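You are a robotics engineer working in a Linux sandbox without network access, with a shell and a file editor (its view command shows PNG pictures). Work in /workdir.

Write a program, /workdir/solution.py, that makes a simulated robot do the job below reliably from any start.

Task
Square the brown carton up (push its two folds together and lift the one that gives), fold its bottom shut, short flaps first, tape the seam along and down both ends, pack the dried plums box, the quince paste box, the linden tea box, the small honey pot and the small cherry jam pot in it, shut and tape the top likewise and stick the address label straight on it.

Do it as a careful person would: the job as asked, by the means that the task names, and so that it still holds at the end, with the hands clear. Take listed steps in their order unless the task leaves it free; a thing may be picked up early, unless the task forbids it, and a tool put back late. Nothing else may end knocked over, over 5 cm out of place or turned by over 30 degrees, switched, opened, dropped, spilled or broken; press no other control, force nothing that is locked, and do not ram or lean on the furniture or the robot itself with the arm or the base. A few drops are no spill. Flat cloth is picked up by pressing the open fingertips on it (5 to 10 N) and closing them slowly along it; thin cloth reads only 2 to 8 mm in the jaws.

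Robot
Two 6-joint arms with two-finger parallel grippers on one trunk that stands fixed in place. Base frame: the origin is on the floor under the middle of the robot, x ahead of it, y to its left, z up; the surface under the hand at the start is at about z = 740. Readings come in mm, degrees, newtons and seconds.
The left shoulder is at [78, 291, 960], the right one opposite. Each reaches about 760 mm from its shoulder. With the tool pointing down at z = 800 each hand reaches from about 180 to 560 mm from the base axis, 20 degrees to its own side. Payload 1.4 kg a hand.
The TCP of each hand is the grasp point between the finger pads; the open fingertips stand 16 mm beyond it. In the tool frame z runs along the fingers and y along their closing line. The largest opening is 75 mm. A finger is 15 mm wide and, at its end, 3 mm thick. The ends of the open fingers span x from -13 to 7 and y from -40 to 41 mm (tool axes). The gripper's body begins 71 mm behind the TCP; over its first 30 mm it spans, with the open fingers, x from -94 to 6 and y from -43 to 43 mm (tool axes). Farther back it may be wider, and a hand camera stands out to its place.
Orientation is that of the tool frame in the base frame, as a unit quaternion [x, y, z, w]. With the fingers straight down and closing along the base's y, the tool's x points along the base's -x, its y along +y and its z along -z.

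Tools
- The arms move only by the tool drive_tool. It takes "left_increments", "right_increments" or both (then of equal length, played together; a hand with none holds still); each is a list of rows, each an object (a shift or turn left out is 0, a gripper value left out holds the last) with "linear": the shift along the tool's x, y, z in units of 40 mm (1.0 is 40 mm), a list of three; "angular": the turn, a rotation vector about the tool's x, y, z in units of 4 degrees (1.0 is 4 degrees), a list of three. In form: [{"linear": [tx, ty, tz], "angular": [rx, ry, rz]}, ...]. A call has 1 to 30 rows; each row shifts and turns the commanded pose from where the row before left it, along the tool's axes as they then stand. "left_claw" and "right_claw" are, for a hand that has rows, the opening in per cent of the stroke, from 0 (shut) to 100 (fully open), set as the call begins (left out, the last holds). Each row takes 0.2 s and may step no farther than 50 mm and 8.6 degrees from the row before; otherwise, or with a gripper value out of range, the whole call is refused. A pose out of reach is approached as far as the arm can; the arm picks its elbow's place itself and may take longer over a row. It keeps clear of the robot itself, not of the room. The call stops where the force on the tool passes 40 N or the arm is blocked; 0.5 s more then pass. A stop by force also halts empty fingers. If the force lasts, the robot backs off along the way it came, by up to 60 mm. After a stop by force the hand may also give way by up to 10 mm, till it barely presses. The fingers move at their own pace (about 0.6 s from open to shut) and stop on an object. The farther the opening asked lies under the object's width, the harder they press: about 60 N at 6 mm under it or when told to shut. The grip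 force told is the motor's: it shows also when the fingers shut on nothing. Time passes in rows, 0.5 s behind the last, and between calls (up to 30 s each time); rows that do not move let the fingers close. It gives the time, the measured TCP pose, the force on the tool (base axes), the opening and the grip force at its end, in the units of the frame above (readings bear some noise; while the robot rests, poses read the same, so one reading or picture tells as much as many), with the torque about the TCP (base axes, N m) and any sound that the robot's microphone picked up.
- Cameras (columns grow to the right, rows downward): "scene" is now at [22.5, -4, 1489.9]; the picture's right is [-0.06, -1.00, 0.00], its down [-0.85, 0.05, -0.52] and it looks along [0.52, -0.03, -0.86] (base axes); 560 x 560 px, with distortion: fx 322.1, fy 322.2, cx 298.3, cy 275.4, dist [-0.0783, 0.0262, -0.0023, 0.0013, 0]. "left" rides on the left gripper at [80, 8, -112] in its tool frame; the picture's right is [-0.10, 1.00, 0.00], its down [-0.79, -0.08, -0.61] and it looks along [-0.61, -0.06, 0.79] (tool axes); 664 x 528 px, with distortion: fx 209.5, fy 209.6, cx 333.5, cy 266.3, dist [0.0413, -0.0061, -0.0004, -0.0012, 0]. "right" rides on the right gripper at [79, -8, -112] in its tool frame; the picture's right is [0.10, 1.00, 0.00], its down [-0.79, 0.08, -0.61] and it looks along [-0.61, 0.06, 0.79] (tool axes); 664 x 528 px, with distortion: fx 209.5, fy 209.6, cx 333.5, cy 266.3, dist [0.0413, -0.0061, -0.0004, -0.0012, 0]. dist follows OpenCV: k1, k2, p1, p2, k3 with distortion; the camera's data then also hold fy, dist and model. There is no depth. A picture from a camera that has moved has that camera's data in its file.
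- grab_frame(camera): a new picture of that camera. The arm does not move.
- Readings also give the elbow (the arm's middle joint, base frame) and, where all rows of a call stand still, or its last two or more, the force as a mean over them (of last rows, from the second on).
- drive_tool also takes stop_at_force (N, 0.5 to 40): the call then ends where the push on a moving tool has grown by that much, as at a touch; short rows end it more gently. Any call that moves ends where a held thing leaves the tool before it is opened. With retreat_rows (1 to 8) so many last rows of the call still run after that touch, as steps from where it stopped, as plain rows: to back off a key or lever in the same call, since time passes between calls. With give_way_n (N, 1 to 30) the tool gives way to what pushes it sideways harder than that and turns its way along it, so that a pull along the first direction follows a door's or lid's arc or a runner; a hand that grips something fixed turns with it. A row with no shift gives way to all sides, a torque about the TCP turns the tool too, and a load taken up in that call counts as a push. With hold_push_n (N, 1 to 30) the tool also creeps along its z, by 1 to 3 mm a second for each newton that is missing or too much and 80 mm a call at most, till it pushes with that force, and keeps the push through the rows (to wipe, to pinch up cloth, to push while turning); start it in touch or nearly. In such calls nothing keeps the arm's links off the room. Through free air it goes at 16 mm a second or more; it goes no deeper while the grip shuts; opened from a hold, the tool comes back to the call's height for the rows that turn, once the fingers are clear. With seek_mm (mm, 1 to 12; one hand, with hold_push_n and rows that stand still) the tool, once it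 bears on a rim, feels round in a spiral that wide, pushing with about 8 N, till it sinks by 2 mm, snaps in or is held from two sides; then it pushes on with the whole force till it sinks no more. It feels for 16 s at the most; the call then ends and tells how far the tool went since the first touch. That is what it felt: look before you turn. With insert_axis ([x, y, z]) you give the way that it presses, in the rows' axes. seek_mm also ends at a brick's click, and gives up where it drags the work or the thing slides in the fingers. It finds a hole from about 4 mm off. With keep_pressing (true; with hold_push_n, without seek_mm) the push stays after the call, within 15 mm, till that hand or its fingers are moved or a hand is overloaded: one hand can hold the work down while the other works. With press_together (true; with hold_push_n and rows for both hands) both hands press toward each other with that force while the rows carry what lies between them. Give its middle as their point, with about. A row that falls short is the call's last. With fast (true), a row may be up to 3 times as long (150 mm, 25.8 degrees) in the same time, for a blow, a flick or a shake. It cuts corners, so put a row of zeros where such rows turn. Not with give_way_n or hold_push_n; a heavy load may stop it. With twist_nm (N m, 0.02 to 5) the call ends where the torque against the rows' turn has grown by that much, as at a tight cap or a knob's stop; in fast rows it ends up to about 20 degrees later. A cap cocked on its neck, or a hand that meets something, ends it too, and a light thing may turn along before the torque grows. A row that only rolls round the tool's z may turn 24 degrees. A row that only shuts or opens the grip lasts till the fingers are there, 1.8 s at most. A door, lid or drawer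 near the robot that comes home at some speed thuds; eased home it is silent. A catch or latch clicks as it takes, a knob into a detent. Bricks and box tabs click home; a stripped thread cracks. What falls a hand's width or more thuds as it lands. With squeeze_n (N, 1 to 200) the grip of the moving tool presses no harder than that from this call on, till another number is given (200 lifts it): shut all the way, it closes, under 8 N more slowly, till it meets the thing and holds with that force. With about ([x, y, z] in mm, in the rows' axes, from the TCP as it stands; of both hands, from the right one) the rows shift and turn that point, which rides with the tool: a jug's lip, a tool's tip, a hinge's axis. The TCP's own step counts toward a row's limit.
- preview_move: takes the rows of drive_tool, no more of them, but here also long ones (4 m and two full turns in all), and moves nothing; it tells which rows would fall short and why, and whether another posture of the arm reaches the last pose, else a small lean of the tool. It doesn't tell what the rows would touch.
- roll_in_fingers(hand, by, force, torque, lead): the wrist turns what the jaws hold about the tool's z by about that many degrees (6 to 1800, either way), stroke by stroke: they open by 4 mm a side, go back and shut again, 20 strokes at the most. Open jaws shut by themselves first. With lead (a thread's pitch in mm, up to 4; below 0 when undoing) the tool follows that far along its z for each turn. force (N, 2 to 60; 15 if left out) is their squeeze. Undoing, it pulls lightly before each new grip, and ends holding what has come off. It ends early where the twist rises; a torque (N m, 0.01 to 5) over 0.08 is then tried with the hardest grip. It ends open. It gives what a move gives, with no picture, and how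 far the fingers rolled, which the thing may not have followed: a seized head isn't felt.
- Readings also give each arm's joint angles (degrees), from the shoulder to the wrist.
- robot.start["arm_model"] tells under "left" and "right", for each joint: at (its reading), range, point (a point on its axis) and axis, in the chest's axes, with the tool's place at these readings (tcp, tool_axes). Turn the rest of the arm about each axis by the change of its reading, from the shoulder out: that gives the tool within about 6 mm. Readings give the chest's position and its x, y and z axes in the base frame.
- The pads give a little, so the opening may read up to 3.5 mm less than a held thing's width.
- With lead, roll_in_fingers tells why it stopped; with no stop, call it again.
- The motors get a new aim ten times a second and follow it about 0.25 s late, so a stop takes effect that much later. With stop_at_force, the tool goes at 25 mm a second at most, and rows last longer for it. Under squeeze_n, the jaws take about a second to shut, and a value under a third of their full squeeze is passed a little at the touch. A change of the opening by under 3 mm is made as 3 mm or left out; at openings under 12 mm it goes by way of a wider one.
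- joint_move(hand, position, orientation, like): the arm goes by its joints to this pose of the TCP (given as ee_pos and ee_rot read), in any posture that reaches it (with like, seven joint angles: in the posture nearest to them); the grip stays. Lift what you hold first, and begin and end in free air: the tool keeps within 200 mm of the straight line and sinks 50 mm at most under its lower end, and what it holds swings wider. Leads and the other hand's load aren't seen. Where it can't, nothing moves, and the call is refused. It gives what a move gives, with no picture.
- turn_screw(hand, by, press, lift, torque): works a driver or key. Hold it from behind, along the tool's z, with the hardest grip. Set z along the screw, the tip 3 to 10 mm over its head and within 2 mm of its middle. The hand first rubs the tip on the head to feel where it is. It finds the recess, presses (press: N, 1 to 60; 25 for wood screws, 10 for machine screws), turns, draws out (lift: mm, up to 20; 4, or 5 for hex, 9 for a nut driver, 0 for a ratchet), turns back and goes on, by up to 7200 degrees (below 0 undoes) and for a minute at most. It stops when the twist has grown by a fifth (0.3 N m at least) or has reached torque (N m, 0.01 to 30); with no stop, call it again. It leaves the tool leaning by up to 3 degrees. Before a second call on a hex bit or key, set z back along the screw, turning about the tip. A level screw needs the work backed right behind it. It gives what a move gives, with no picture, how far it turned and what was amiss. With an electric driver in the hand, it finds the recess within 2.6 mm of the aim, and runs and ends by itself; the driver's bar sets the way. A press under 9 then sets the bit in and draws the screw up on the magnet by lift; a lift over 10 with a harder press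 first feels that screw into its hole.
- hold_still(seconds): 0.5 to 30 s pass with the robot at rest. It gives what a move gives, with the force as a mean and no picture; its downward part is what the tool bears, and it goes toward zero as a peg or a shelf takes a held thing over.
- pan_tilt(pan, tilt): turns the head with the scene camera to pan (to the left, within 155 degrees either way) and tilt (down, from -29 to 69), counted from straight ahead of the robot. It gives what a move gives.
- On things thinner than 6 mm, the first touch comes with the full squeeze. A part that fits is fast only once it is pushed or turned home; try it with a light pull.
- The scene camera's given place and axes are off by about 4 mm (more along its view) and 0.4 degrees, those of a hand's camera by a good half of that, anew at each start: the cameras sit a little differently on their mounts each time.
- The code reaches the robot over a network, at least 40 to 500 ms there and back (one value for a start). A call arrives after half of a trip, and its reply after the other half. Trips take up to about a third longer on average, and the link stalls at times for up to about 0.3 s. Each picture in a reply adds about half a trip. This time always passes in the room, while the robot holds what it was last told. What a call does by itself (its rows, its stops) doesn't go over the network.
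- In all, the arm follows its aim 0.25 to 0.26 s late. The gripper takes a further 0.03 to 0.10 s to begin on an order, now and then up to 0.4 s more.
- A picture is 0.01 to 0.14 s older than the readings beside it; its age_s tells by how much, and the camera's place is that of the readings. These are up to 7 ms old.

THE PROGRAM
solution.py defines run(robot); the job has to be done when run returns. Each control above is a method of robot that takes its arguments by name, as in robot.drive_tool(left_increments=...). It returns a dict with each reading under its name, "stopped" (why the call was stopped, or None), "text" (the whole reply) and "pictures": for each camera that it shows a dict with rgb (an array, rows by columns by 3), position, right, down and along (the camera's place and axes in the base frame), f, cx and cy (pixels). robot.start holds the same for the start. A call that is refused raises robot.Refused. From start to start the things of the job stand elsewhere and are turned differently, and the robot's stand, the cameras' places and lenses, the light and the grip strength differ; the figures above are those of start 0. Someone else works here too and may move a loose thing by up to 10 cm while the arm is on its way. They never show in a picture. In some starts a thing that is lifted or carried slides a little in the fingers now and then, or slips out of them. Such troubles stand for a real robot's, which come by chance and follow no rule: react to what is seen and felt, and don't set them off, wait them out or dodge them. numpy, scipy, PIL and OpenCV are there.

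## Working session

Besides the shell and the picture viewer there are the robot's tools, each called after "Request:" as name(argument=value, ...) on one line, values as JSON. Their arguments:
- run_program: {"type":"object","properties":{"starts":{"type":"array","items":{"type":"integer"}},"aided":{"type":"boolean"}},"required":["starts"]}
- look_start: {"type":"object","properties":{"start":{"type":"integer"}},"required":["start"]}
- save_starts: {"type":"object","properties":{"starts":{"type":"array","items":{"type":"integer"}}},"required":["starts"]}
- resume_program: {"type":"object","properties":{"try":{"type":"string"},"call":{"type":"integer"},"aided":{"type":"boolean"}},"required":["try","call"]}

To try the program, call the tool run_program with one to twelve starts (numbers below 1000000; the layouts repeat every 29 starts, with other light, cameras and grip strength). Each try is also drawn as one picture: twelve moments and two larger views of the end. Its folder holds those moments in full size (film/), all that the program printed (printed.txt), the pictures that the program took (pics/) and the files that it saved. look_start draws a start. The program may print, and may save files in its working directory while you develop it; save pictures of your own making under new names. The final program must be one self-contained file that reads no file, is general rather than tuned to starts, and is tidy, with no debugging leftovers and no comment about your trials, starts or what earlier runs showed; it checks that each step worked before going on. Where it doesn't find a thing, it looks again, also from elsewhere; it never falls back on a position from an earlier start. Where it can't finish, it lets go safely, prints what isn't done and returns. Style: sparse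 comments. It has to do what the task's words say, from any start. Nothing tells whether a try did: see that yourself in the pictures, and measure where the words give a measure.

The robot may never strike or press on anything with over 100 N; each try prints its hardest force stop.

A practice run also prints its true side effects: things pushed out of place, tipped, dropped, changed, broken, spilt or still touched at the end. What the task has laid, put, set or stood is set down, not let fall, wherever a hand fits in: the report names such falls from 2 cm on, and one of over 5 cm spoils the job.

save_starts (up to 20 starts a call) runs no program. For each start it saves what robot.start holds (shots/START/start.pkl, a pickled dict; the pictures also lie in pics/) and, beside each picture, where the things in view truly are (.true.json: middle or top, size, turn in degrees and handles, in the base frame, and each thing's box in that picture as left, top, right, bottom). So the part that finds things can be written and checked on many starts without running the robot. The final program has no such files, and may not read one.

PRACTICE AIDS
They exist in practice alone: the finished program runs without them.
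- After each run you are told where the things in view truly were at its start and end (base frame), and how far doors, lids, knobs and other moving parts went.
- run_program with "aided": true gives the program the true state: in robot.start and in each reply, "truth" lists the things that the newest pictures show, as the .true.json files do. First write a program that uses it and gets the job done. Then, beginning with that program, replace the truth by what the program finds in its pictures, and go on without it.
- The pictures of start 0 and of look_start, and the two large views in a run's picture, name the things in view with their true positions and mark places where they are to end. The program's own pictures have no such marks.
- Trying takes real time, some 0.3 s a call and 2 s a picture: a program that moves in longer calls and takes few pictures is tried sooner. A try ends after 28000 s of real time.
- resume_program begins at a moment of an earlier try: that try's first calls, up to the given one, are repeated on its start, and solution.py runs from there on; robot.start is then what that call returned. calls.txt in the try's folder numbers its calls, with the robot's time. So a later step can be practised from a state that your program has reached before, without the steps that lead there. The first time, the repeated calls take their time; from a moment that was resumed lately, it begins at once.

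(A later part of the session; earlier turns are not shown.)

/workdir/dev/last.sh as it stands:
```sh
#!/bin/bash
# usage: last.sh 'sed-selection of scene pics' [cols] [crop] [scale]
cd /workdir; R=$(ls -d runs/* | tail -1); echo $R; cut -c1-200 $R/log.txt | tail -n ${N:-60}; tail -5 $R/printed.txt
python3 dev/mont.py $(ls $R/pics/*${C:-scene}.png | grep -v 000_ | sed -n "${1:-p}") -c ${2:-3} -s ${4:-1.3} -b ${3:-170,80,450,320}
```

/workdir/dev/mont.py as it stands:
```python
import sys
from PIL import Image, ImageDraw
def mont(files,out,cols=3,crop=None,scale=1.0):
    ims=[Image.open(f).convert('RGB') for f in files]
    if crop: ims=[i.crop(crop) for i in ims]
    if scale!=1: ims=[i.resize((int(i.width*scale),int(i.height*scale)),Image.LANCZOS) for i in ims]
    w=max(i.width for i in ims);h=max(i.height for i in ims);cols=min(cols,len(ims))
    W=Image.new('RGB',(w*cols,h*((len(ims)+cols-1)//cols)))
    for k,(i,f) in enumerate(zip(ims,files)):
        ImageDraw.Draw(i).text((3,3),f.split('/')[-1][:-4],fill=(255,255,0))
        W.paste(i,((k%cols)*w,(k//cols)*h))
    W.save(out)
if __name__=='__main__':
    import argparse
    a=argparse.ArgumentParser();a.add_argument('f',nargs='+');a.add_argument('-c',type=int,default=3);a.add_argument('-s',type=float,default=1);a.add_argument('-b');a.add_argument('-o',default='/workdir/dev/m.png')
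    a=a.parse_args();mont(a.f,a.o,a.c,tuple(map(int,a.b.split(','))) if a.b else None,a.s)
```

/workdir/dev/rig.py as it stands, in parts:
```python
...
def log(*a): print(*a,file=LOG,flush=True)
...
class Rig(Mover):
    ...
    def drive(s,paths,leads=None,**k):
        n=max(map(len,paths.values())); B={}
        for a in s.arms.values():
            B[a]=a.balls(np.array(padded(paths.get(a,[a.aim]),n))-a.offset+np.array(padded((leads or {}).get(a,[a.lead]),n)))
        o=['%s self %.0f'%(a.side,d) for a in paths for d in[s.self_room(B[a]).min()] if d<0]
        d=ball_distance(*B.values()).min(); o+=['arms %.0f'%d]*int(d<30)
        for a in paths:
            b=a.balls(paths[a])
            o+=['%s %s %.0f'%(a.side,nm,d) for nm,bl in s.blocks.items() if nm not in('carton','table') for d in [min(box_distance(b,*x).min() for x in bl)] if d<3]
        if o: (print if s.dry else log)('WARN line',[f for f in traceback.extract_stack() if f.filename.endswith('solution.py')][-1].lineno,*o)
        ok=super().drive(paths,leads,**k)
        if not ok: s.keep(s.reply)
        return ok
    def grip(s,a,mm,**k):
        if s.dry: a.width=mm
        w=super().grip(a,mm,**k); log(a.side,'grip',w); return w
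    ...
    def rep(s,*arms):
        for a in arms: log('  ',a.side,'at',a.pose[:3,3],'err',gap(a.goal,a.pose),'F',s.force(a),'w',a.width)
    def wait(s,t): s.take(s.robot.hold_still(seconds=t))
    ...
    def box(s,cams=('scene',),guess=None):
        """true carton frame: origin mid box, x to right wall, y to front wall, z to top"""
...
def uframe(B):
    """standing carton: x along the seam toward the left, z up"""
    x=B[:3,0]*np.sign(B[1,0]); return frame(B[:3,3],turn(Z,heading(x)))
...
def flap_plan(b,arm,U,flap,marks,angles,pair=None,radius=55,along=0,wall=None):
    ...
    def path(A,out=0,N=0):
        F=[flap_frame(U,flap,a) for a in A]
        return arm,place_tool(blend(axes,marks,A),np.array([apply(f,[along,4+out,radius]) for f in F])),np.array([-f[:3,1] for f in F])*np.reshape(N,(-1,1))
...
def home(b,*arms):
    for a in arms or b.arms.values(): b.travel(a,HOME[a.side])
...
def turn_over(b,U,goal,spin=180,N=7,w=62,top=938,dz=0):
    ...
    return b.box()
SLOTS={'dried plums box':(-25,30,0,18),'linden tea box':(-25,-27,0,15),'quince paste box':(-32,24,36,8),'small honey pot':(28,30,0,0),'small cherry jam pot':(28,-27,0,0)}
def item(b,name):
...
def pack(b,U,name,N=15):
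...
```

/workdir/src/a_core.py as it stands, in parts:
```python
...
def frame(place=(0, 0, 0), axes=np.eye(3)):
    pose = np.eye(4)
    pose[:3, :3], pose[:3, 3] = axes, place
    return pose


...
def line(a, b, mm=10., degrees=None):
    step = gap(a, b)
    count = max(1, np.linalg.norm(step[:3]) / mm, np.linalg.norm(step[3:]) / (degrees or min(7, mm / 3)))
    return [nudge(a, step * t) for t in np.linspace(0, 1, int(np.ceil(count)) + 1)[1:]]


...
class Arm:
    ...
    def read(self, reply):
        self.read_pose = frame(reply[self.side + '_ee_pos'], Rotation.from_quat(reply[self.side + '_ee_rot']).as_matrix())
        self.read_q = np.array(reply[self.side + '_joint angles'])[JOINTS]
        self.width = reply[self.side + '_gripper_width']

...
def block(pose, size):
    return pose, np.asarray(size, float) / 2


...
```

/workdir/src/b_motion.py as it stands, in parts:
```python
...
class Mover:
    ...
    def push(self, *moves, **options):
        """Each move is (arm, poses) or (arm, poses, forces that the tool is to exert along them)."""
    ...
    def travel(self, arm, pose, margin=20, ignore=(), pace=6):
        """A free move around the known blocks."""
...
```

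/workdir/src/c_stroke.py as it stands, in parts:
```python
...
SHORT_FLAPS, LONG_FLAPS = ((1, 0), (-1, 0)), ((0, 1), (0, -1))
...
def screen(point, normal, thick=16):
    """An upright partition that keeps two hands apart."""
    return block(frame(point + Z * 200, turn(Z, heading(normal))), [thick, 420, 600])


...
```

```bash
cd /workdir && N=200 bash dev/last.sh '10,$p' 6 170,130,400,330 .9 | grep -v 'grip\|BOX'
```

```text
runs/067_start12
resumed /workdir/runs/066_start12/state.pkl
left 14.308106951496711 [-20.   0.   0.  30.  30.]
right 22.0 [-10. -10. 180.  30.  40.]
    off [ 1.7 -0.2  0.   0.  -0.1 -0.3]
   left at [436.7 123.8 817.3] err [-0.9 -1.2 -0.9 -0.2  0.3  0.2] F [ 0.1 -8.1 -0. ] w 62.9
   right at [ 414.3 -120.4  819.3] err [-1.4  0.1 -0.6  0.3  0.7 -0.2] F [-0.4  8.4 -1. ] w 62.1
    off [-0.4  0.2 -3.7  0.1 -0.  -0.9]
   left at [435.7 124.  817.9] err [-1.9 -0.9 -4.2 -0.2  0.7  0.2] F [-0.6 -7.2  1. ] w 62.9
   right at [ 411.8 -119.8  819.8] err [-3.9  0.7 -4.1  0.3  1.8 -0.3] F [-0.1  8.1 -0.7] w 62.3
    off [ 2.6  1.3 -2.  -0.6 -1.4 -1.6]
   left at [399.9 126.8 818.2] err [ 0.7  1.5 -4.   0.4 -0.4  0. ] F [ 1.1 -7.7 -1.1] w 62.9
   right at [ 411.9 -118.2  823.8] err [-2.4  1.9 -0.7 -0.1  1.1 -0. ] F [-1.5  7.  -0.4] w 62.1
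    off [ 4.1  1.1 -1.9 -0.1 -1.4 -2.1]
   left at [363.5 124.5 819.1] err [ 2.6  1.7 -3.1  0.4 -0.5  0.1] F [ 2.6 -8.3 -1.6] w 62.9
   right at [ 411.9 -116.4  824.8] err [-0.6  0.7 -0.4 -0.2  1.4 -0.2] F [-2.4  7.3 -0.8] w 62.1
    off [ 3.1  1.4 -1.9  0.  -1.4 -2.5]
   left at [324.5 120.3 820.3] err [ 1.4  2.7 -1.9  0.4 -0.5  0.6] F [ 4.1 -8.9 -2.2] w 62.9
   right at [ 408.4 -111.1  826. ] err [-1.5  0.3  0.2  0.1  1.4 -0.6] F [-4.1  7.4 -1.2] w 62.1
    off [ 4.8  1.2  0.   0.1 -0.  -2.8]
   left at [326.2 119.4 818.7] err [ 3.   1.8  2.5  0.1 -0.9  1. ] F [ 4.3 -8.5 -1.9] w 62.9
   right at [ 411.  -111.   822.4] err [ 1.   0.4  2.6 -0.7  0.3 -0.1] F [-2.9  7.3 -1.2] w 62.1
dried plums box [85. 52. 36.] 20 (lean 8 to -103, x to 77)
w 51.3 15.0
   left at [392.8 -24.5 794.8] err [ 0.8 -0.4 -0.5 -0.1  0.1  0.1] F [-0.3 -0.   1.4] w 51.3
   held [-44.3 -32.5 -16.3]
WARN line 7 left dried plums box -1
   in ('plums', array([-45.1, -33.6, -27.3]), 0)
linden tea box [75. 50. 40.] 21 (lean 12 to 4, x to -176)
w 48.7 13.4
   left at [340.7 -16.6 798.9] err [ 0.2 -0.9 -0.2 -0.2  0.  -0.1] F [-0.2  0.  -1.1] w 48.7
   held [-37.7  26.2 -13.1]
WARN line 7 left linden tea box 3
   in ('plums', array([-45. , -33.8, -27.1]), 0) ('tea', array([-34.2,  29.8, -25.1]), 5)
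quince paste box [75. 48. 28.] 21 (lean 8 to -6, x to 174)
w 46.7 10.8
WARN line 7 left dried plums box -7
WARN line 7 left dried plums box -7
WARN line 7 left dried plums box -7
   left at [385.1 -30.1 822.6] err [ 0.3  0.1 -0.5 -0.1 -0.2 -0.1] F [-0.1 -0.1  1.1] w 46.7
   held [-35.3 -25.1  17.9]
WARN line 7 left quince paste box 1
   in ('plums', array([-45. , -33.8, -27.1]), 0) ('paste', array([-35.8, -28.2,   4.9]), 0) ('tea', array([-34.2,  29.8, -25.1]), 5)
small honey pot [52. 52. 43.] 21 (lean 12 to -22, x to 158)
w 51.0 16.1
WARN line 7 right dried plums box -7 right quince paste box -18 right linden tea box -5
WARN line 7 right dried plums box -7 right quince paste box -10 right linden tea box -4
WARN line 7 right dried plums box -7 right quince paste box -10 right linden tea box -4
   right at [401.7  29.3 796.9] err [ 2.6  9.2 -5.2  1.8 -0.8  0.6] F [-1.5 -4.6  0.8] w 50.8
   held [ 28.2 -28.8 -15.1]
WARN line 7 right small honey pot 3
   in ('plums', array([-70.3, -33.9, -27.1]), 0) ('paste', array([-13.2, -23.5, -11.1]), 90) ('tea', array([-40.8,  38.9, -25.1]), 0) ('honey', array([ 28.2, -28.8, -24.1]), 5)
small cherry jam pot [52. 52. 43.] 20 (lean 16 to -20, x to 160)
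WARN line 7 right small cherry jam pot 2
WARN line 7 right small cherry jam pot 3
WARN line 7 right small cherry jam pot 3
WARN line 7 right small cherry jam pot 3
WARN line 7 right small cherry jam pot 3
w 51.0 16.0
WARN line 7 right quince paste box -9 right linden tea box -16 right small honey pot -12
WARN line 7 right quince paste box -6 right linden tea box -16 right small honey pot -12
WARN line 7 right quince paste box -6 right linden tea box -16 right small honey pot -12
   right at [348.7  30.5 808.5] err [ 1.1  0.8  6.4  0.4 -0.4 -0.1] F [-0.   0.6 -4.1] w 51.0
   held [ 21.3  28.5 -10.1]
WARN line 7 right quince paste box 2 right small honey pot -2 right small cherry jam pot -3
   in ('plums', array([-67.5, -40.2, -27.1]), 0) ('paste', array([-11.2, -26.2, -11.1]), 90) ('tea', array([-52.3,  36.2, -25.1]), 0) ('honey', array([ 37.5, -28.3, -24.1]), 0) ('cherry', array([ 18.2
```

View /workdir/dev/m.png

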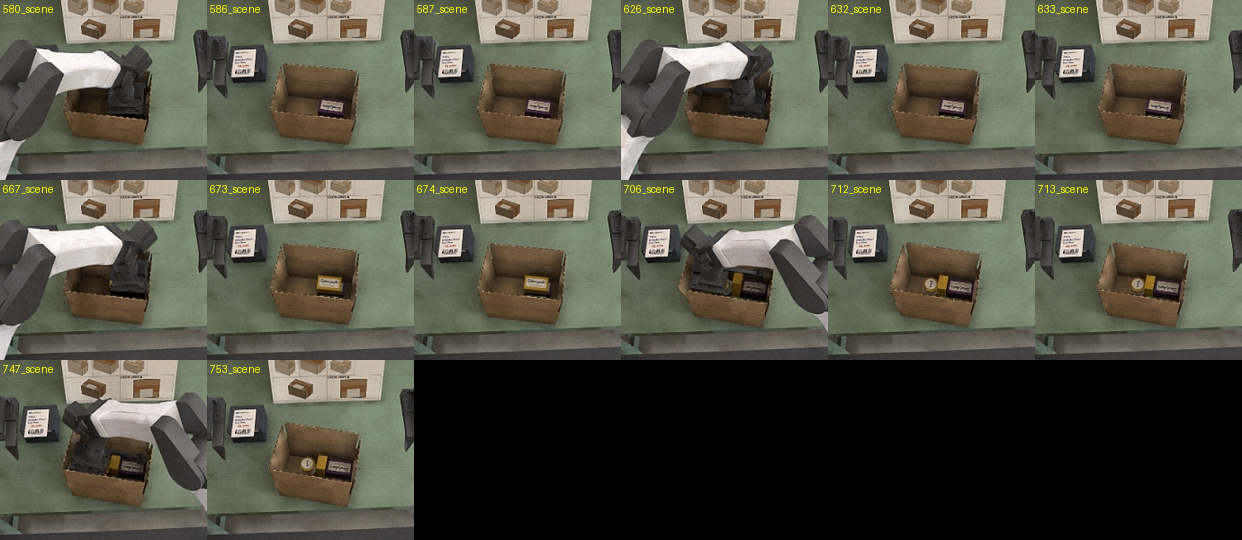

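```bash
cd /workdir; cat runs/036_start12/solution.py; cut -c1-170 runs/036_start12/log.txt | head -40; grep -n 'grab_frame' runs/067_start12/calls.txt | sed -n '7,11p'; cat runs/034_start12/solution.py runs/035_start12/solution.py
```

```text
import sys; sys.path.insert(0,'/workdir/dev')
from rig import *
def run(robot):
    b=Rig(robot); L,R=b.left,b.right
    U=uframe(b.box()); an={f:0 for f in SHORT_FLAPS+LONG_FLAPS}
    b.grip(L,0); b.grip(R,0); marks=[0,30,60,90,115,135]; x=U[:3,0]
    ps=[flap_plan(b,a,U,(s,0),marks,an,(-s,0),wall=half_space(U[:3,3],-s*x)) for a,s in((L,1),(R,-1))]
    for p in ps: a,T,_=p([0],30); b.travel(a,T[0])
    b.push(*[(p([0])[0],line(p([0],30)[1][0],p([0],0)[1][0],6)) for p in ps]); b.box()
    for A in(np.arange(3,46,3),np.arange(48,91,3),np.arange(93,136,3)):
        b.push(*[p(A,0,np.interp(A,[0,45],[.5,2])) for p in ps]); b.box(); b.rep(L,R)
    b.push(*[p([135]*3,0,5) for p in ps]); b.box(); b.rep(L,R)
    b.push(*[p(np.arange(135,59,-5),5,0) for p in ps]); b.box()
    b.push(*[(a,line(a.goal,frame([0,0,50])@a.goal)) for a in(L,R)]); b.box(); b.wait(5); b.box(); b.wait(.5)
resumed /workdir/runs/035_start12/state.pkl
#0 t=234 BOX a=89.6 [349.3 -89.  866.1] x [ 25. -97.   0.] z [   0.   -0. -100.] res 0.5 
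left grip 0.0
right grip 0.0
left (1, 0) [18.6 22.  21.7 18.9 14.4 11.9] (lean 48 to -70, x to -163) (lean 48 to -70, x to -174) (lean 48 to -70, x to 161) (lean 36 to -64, x to 139) (lean 36 to -64,
right (-1, 0) [18.5 22.  21.6 19.1 14.5 10.7] (lean 48 to 90, x to -170) (lean 48 to 90, x to -159) (lean 48 to 90, x to -146) (lean 36 to 90, x to -108) (lean 36 to 90, 
#1 t=249 BOX a=89.6 [349.3 -89.  866.1] x [ 25. -97.   0.] z [   0.   -0. -100.] res 0.5 
#2 t=254 BOX a=89.3 [349.8 -91.1 866.1] x [ 25. -97.   0.] z [   0.   -0. -100.] res 0.6 lb=34 rb=34
   left at [330.7   1.9 961.1] err [ 4.7  7.1 -3.3  0.7  1.   1.6] F [ 1.  -7.7 -6.6] w 0.0
   right at [ 374.4 -185.3  956.6] err [  7.1 -11.4  -7.9  -0.1  -1.2  -0.5] F [-1.9  8.2 -6.9] w 0.0
#3 t=259 BOX a=89.3 [350.8 -90.7 866.1] x [ 25. -97.   0.] z [   0.   -0. -100.] res 0.7 lb=86 rb=94
   left at [335.5 -22.7 931.2] err [ 4.6  2.9  2.5 -0.3  0.6  1. ] F [ 0.5 -3.8 -7.8] w 0.0
   right at [ 367.9 -162.4  924.5] err [ 4.8 -8.9 -4.3 -0.4 -0.7 -0.8] F [-1.   4.2 -7.4] w 0.0
#4 t=264 BOX a=89.3 [350.8 -90.7 866.1] x [ 25. -97.   0.] z [   0.   -0. -100.] res 0.7 lb=127 rb=138
   left at [340.3 -21.5 897.4] err [10.8 -6.8  7.  -2.4 -1.1  0.8] F [-1.3  0.8 -5.2] w 0.0
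   right at [ 362.3 -163.1  884.4] err [-4.3  0.7 -6.   1.5  1.3  0.5] F [-0.2 -1.5 -1.7] w 0.0
#5 t=267 BOX a=89.3 [350.7 -90.7 866.3] x [ 25. -97.  -0.] z [   0.    0. -100.] res 0.7 lb=144 rb=144
   left at [335.7 -10.  887.3] err [ 6.1  4.8 -3.1  1.1  0.3  0.7] F [-1.6  1.6 -5.4] w 0.0
   right at [ 362.9 -168.8  880.9] err [-3.8 -5.  -9.5 -0.6  1.3  0. ] F [-0.1 -2.9 -0.6] w 0.0
WARN line 13 arms 13
#6 t=273 BOX a=89.3 [350.8 -90.7 866.1] x [ 25. -97.   0.] z [   0.   -0. -100.] res 0.7 lb=81 rb=83
#7 t=276 BOX a=89.3 [350.8 -90.7 866.1] x [ 25. -97.   0.] z [   0.   -0. -100.] res 0.7 lb=81 rb=83
#8 t=282 BOX a=89.3 [350.8 -90.7 866.1] x [ 25. -97.   0.] z [   0.   -0. -100.] res 0.7 lb=81 rb=83
39:39 104.5 s grab_frame
41:41 110.2 s grab_frame
44:44 117.9 s grab_frame
46:46 121.9 s grab_frame
48:48 125.5 s grab_frame
import sys; sys.path.insert(0,'/workdir/dev')
from rig import *
def pinch(M,bend,yaw=20,back=0,y=-20,d=26):
    H=M@frame([-50.5,y,76],turn(Y,bend))
    return H@frame([-d,0,0],pointing(level(yaw),-Z))@frame([0,0,-back])
def run(robot):
    b=Rig(robot); L,R=b.left,b.right
    M=mframe(b.box()); T=pinch(M,22); T[:3,3]=pinch(M,0)[:3,3]+[0,0,10]
    b.travel(L,P(330,330,1000,10,20))
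    b.grip(R,74); b.travel(R,T@frame([0,0,-75])); b.slide(R,T); b.settle(R)
    b.box()
    b.push((R,line(T,pinch(M,22),4)),right_claw=0); b.rep(R); b.box()
    M2=frame([385,-100,866],turn(Z,10)@turn(Y,90))
    ts=np.linspace(0,1,17)[1:]
    def at(t):
        m=nudge(M,gap(M,M2)*t); th=np.radians(90*t); m[2,3]=740+126*np.sin(th)+77*np.cos(th)+12*np.sin(np.pi*t)+45*t; return m
    b.push((R,[pinch(at(t),22-36*t) for t in ts]),rest=0)
    for i in range(7):
        B=b.box(); b.wait(.5); log('   tcp in box',apply(inverse(B),R.pose[:3,3]),(inverse(B)@R.pose)[:3,2]*100,R.width,b.reply['right_finger_force'])
    b.look('right')
import sys; sys.path.insert(0,'/workdir/dev')
from rig import *
def run(robot):
    b=Rig(robot); L,R=b.left,b.right
    B=b.box(); H=inverse(B)@R.goal
    B1=frame([-92,10,0])@swing(B[:3,3],Z,12)@B
    b.slide(R,frame([0,0,12])@B@H,frame([0,0,12])@B1@H,frame([0,0,-3])@B1@H,mm=8); B=b.box(guess=B1); H=inverse(B)@R.goal
    edge=apply(B,[0,76.5,126]); hinge=np.array([0,-76.5,-50.5]); rest=np.degrees(np.arccos(-B[2,2])); log(rest)
    ax=-B[:3,0]
    b.push((R,[swing(edge,ax,rest*t)@B@swing(hinge,X,(rest-4)*t)@H for t in np.linspace(0,1,12)[1:]])); b.rep(R); b.box(guess=swing(edge,ax,rest)@B)
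    b.grip(R,30); b.box()
    b.slide(R,R.goal@frame([0,0,-65])); b.box(); b.travel(R,P(330,-350,1020,10,30)); b.box(); b.wait(.5)
```

```bash
cd /workdir && cat >> dev/rig.py <<'EOF'
def short_flaps(b,U,tops):
    L,R=b.left,b.right; an={f:0 for f in SHORT_FLAPS+LONG_FLAPS}
    b.grip(L,0); b.grip(R,0); marks=[0,30,60,90,115,135]; x=U[:3,0]
    ps=[flap_plan(b,a,U,(s,0),marks,an,(-s,0),wall=screen(U[:3,3],x)) for a,s in((L,1),(R,-1))]
    for p in ps: a,T,_=p([0],30); b.travel(a,T[0])
    b.push(*[(p([0])[0],line(p([0],30)[1][0],p([0],0)[1][0],6)) for p in ps]); b.box()
    for A in(np.arange(3,46,3),np.arange(48,91,3),np.arange(93,136,3)):
        b.push(*[p(np.minimum(A,t),0,np.interp(A,[0,45],[.5,2])) for p,t in zip(ps,tops)])
    b.push(*[p([t]*3,0,5) for p,t in zip(ps,tops)]); b.box(); b.rep(L,R)
    b.push(*[p(np.linspace(t,50,16),5,0) for p,t in zip(ps,tops)])
    b.push(*[(a,line(a.goal,frame(Z*50+x*SIGN[a.side]*30)@a.goal)) for a in(L,R)]); home(b); return uframe(b.box())
EOF
python3 - <<'EOF'
s=open('/workdir/dev/rig.py').read()
s=s.replace("""'quince paste box':(-32,24,36,8),'small honey pot':(28,30,0,0),'small cherry jam pot':(28,-27,0,0)}""","""'small honey pot':(28,30,0,0),'small cherry jam pot':(28,-27,0,0),'quince paste box':(-20,24,40,0)}""").replace("'linden tea box':(-25,-27,0,15)","'linden tea box':(-26,-27,0,20)")
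s=s.replace("if nm not in('carton','table')","if nm not in('carton','table',*SLOTS)")
open('/workdir/dev/rig.py','w').write(s)
EOF
cat > solution.py <<'EOF'
import sys; sys.path.insert(0,'/workdir/dev')
from rig import *
def run(robot):
    b=Rig(robot); L,R=b.left,b.right
    b.blocks['feeder']=[block(frame([582,243,777]),[120,120,75])]
    U=uframe(turn_over(b,uframe(b.box()),(365,0,32),0,dz=20)); home(b)
    for n in SLOTS: pack(b,U,n); U=uframe(b.mem['B'])
    b.wait(.5); log('PACKED',b.n)
    short_flaps(b,U,(135,115)); b.wait(.5)
EOF
python3 dev/dry.py 066 449 | cut -c1-150
```

```text
left 13.517547158700225 [-20.   0.   0.  30.  30.]
right 18.91833129654681 [-10. -20. 180.  40.  40.]
dried plums box [85. 52. 36.] 20 (lean 8 to -103, x to 77)
linden tea box [75. 50. 40.] 21 (lean 12 to 4, x to -176)
small honey pot [52. 52. 43.] 21 (lean 12 to -22, x to 158)
small cherry jam pot [52. 52. 43.] 20 (lean 16 to -20, x to 160)
quince paste box [75. 48. 28.] 21 (lean 8 to -6, x to 174)
left (1, 0) [22.  20.8 22.  17.1 14.6  8.7] (lean 48 to -90, x to 90) (lean 48 to -90, x to 90) (lean 48 to -90, x to 90) (lean 48 to -90, x to 90) (l
right (-1, 0) [22.  20.7 22.  19.  14.2  9.1] (lean 36 to 64, x to -171) (lean 36 to 64, x to -171) (lean 36 to 64, x to -156) (lean 36 to 64, x to -1
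dry ok
```

Request:
resume_program(try="066_start12", call=449, aided=true)

```text
start 12: the program ran to its end; ended at 1090 s after 280 calls; force stops 0; side effects: none; picture: runs/068_start12/film.png
truly, at the start (base frame, mm): brown carton middle [440.0, 25.0, 742.0], turned -90.0 degrees; dried plums box middle [327.0, 244.0, 758.0], turned 77.0 degrees; brown carton inside top [395.0, 25.0, 818.0], turned -90.0 degrees; quince paste box middle [357.0, 420.0, 754.0], turned -6.0 degrees; linden tea box middle [530.0, 435.0, 760.0], turned -176.0 degrees; small honey pot middle [483.0, -488.0, 761.0], turned 83.0 degrees; small cherry jam pot middle [563.0, -473.0, 761.0], turned 130.0 degrees; address label middle [550.0, 240.0, 815.0], turned -90.0 degrees; red tape gun middle [456.0, -341.0, 769.0], turned 2.0 degrees; brown carton left bottom flap middle [355.0, 60.0, 748.0], turned to 0.0 degrees (shut 90.0, open 0.0); brown carton front bottom flap middle [351.0, 25.0, 742.0], turned to 0.0 degrees (shut 90.0, open 0.0); brown carton left wall middle [440.0, 60.0, 748.0], turned to 2.0 degrees (shut 90.0, open 0.0); brown carton right bottom flap middle [355.0, -160.0, 744.0], turned to -0.0 degrees (shut 90.0, open 0.0); brown carton left top flap middle [525.0, 60.0, 748.0], turned to 0.0 degrees (shut 90.0, open 0.0); brown carton back bottom flap middle [351.0, -125.0, 751.0], turned to 0.0 degrees (shut 90.0, open 0.0); label feeder middle [576.0, 240.0, 777.0], turned -90.0 degrees
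truly, at the end (base frame, mm): brown carton middle [443.0, -4.0, 792.0], turned -94.0 degrees; dried plums box middle [396.0, -45.0, 765.0], turned 84.0 degrees; brown carton inside top [366.0, 2.0, 748.0], turned -94.0 degrees; quince paste box middle [391.0, -18.0, 804.0], turned -94.0 degrees; linden tea box middle [331.0, -49.0, 767.0], turned 91.0 degrees; small honey pot middle [404.0, 27.0, 772.0], turned 155.0 degrees; small cherry jam pot middle [334.0, 23.0, 767.0], turned -124.0 degrees; address label middle [556.0, 243.0, 815.0], turned -90.0 degrees; brown carton right top flap middle [360.0, -76.0, 856.0], turned to 63.2 degrees (shut 90.0, open 0.0); brown carton left top flap middle [372.0, 77.0, 852.0], turned to 71.0 degrees (shut 90.0, open 0.0); brown carton back top flap middle [290.0, 7.0, 881.0], turned to 1.0 degrees (shut 90.0, open 0.0); brown carton left wall middle [375.0, 113.0, 792.0], turned to 89.5 degrees (shut 90.0, open 0.0); brown carton right wall middle [357.0, -110.0, 792.0], turned to 89.5 degrees (shut 90.0, open 0.0); brown carton front top flap middle [443.0, -4.0, 881.0], turned to -0.9 degrees (shut 90.0, open 0.0); brown carton back wall middle [289.0, 7.0, 792.0], turned to 90.5 degrees (shut 90.0, open 0.0); brown carton left bottom flap middle [372.0, 75.0, 745.0], turned to 89.7 degrees (shut 90.0, open 0.0)
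truly, parts that move: brown carton left bottom flap turns from 90 (shut) to 0 (open) degrees: 0 at the start, 0 to 89.9 on the way, 89.7 at the end; brown carton front bottom flap turns from 90 (shut) to 0 (open) degrees: 0 at the start, 0 to 90.1 on the way, 90 at the end; brown carton left wall turns from 90 (shut) to 0 (open) degrees: 2 at the start, 2 to 89.7 on the way, 89.5 at the end; brown carton right bottom flap turns from 90 (shut) to 0 (open) degrees: -0 at the start, -0 to 89.9 on the way, 89.7 at the end; brown carton left top flap turns from 90 (shut) to 0 (open) degrees: 0 at the start, -6.6 to 121.6 on the way, 71 at the end; brown carton back bottom flap turns from 90 (shut) to 0 (open) degrees: 0 at the start, 0 to 90.2 on the way, 90 at the end; brown carton right top flap turns from 90 (shut) to 0 (open) degrees: -0 at the start, -1.4 to 108.6 on the way, 63.2 at the end; brown carton back top flap turns from 90 (shut) to 0 (open) degrees: 1 at the start, 1 to 1 on the way, 1 at the end
```

```bash
cd /workdir && N=200 bash dev/last.sh '/x/d' >/dev/null 2>&1; R=$(ls -d runs/* | tail -1); sed -n '/^dried/,$p' $R/log.txt | grep -v 'grip' | sed 's/array//g' | cut -c1-230 | grep -v '^#.*lb=90 rb=90$' | tail -32; tail -2 $R/calls.txt;  python3 dev/mont.py $(ls $R/pics/*scene.png | tail -5) -c 5 -s 1.1 -b 180,140,400,330
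```

```text
   in ('plums', ([-43.7, -33.6, -27.3]), 0)
linden tea box [75. 50. 40.] 21 (lean 12 to 4, x to -176)
w 48.7 13.3
   left at [341.5 -19.  799.6] err [ 0.9 -0.2  0.6 -0.2 -0.1  0.1] F [-0.5  0.1 -0.4] w 48.7
   held [-40.3  25.6 -15.1]
#13 t=863 BOX a=89.5 [366.6   1.2 792.1] x [  -8. -100.   -0.] z [ -0.  -0. 100.] res 0.5 lb=90
   in ('plums', ([-43.7, -33.9, -27.1]), 0) ('tea', ([-38.6,  29.7, -25.1]), 0)
small honey pot [52. 52. 43.] 21 (lean 12 to -22, x to 158)
w 51.0 16.2
   right at [401.   34.4 809.7] err [ 5.1 11.4  7.6  2.4 -1.3  0.8] F [ 0.4 -1.9 -6.8] w 50.8
   held [ 29.4 -32.2  -2.1]
#16 t=922 BOX a=89.5 [365.9   2.2 792.1] x [  -8. -100.   -0.] z [  0.  -0. 100.] res 0.7 lb=90
   in ('plums', ([-43.8, -32.9, -27.1]), 0) ('tea', ([-37.6,  29.8, -25.1]), 0) ('honey', ([ 32.9, -25.9, -20.1]), 80)
small cherry jam pot [52. 52. 43.] 20 (lean 16 to -20, x to 160)
w 51.3 16.7
   right at [343.2  27.3 801.2] err [-0.1 -0.6 -0.9 -0.2 -0.  -0.1] F [-0.3  0.2 -0.3] w 51.3
   held [ 22.6  29.7 -13.1]
#19 t=978 BOX a=89.5 [366.2   2.2 792.1] x [  -8. -100.   -0.] z [  0.  -0. 100.] res 0.6 lb=90
   in ('plums', ([-44.8, -33.6, -27.1]), 0) ('tea', ([-53.7,  30.9, -25.1]), 0) ('honey', ([ 27.6, -36.1, -20.1]), 82) ('cherry', ([ 19.3,  33.4, -25.1]), 5)
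quince paste box [75. 48. 28.] 21 (lean 8 to -6, x to 174)
w 46.4 13.3
   left at [387.  -16.  827.4] err [ 0.6 -0.6  0.3 -0.2 -0.1  0.1] F [-0.7 -0.1  1.6] w 46.4
   held [-15.3 -25.1  22.9]
#22 t=1034 BOX a=89.5 [366.2   2.2 792.1] x [  -8. -100.   -0.] z [  0.  -0. 100.] res 0.6 lb=90
   in ('plums', ([-44.7, -33.5, -27.1]), 0) ('paste', ([-18.2, -26.4,  11.9]), 11) ('tea', ([-53.8,  31. , -25.1]), 0) ('honey', ([ 27.6, -34.8, -20.1]), 81) ('cherry', ([ 19.2,  33.8, -25.1]), 5)
PACKED 126
left (1, 0) [22.  20.  20.6 15.7 14.3  9.6] (lean 60 to -98, x to 98) (lean 48 to -110, x to 77) (lean 48 to -110, x to 77) (lean 48 to -110, x to 55) (lean 36 to -116, x to 59) (lean 36 to -116, x to 77)
right (-1, 0) [22.  20.5 22.  19.  14.4  9.7] (lean 36 to 64, x to -171) (lean 36 to 64, x to -171) (lean 36 to 64, x to -156) (lean 36 to 64, x to -139) (lean 36 to 64, x to -121) (lean 36 to 64, x to -103)
#24 t=1071 BOX a=89.5 [366.3   2.2 792.2] x [  -8. -100.   -0.] z [ -0.  -0. 100.] res 0.6 fb=90 lb=90 lt=122 rt=109
   left at [385.4  72.  823.2] err [ 9.6 -8.7  8.6 -2.4 -2.3 -0.2] F [ 0.1  4.7 -6.5] w 0.0
   right at [365.6 -62.6 835.9] err [ 8.4  3.8  4.7  1.  -2.3 -0.1] F [ 0.1 -1.2 -7.9] w 0.0
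#25 t=1088 BOX a=89.5 [366.2   2.2 792.1] x [  -8. -100.   -0.] z [  0.  -0. 100.] res 0.6 lb=90 lt=71 rt=63
728 1088.5 s grab_frame
729 1090.0 s hold_still
```

View /workdir/dev/m.png

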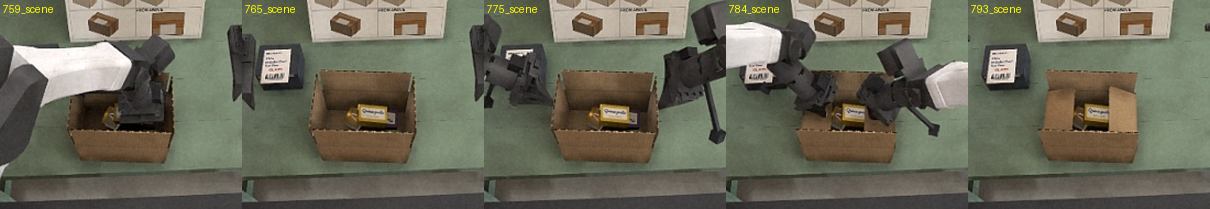

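```bash
cd /workdir; ls; wc -l src/*.py dev/*.py
```

```text
dev
pics
runs
shots
solution.py
src
start0
  277 src/a_core.py
  170 src/b_motion.py
  124 src/c_stroke.py
   71 dev/calfit.py
   17 dev/calmodel.py
   43 dev/calmodel2.py
   11 dev/cam.py
   33 dev/dry.py
   37 dev/kin.py
   37 dev/layouts.py
   41 dev/lib0.py
   16 dev/mont.py
   18 dev/psearch.py
    7 dev/q.py
    7 dev/q2.py
  354 dev/rig.py
  143 dev/rig0.py
   98 dev/steps.py
   12 dev/summ.py
    8 dev/ts2.py
   28 dev/tsearch.py
   16 dev/view.py
    5 dev/vs2.py
   35 dev/vsearch.py
 1608 total
```

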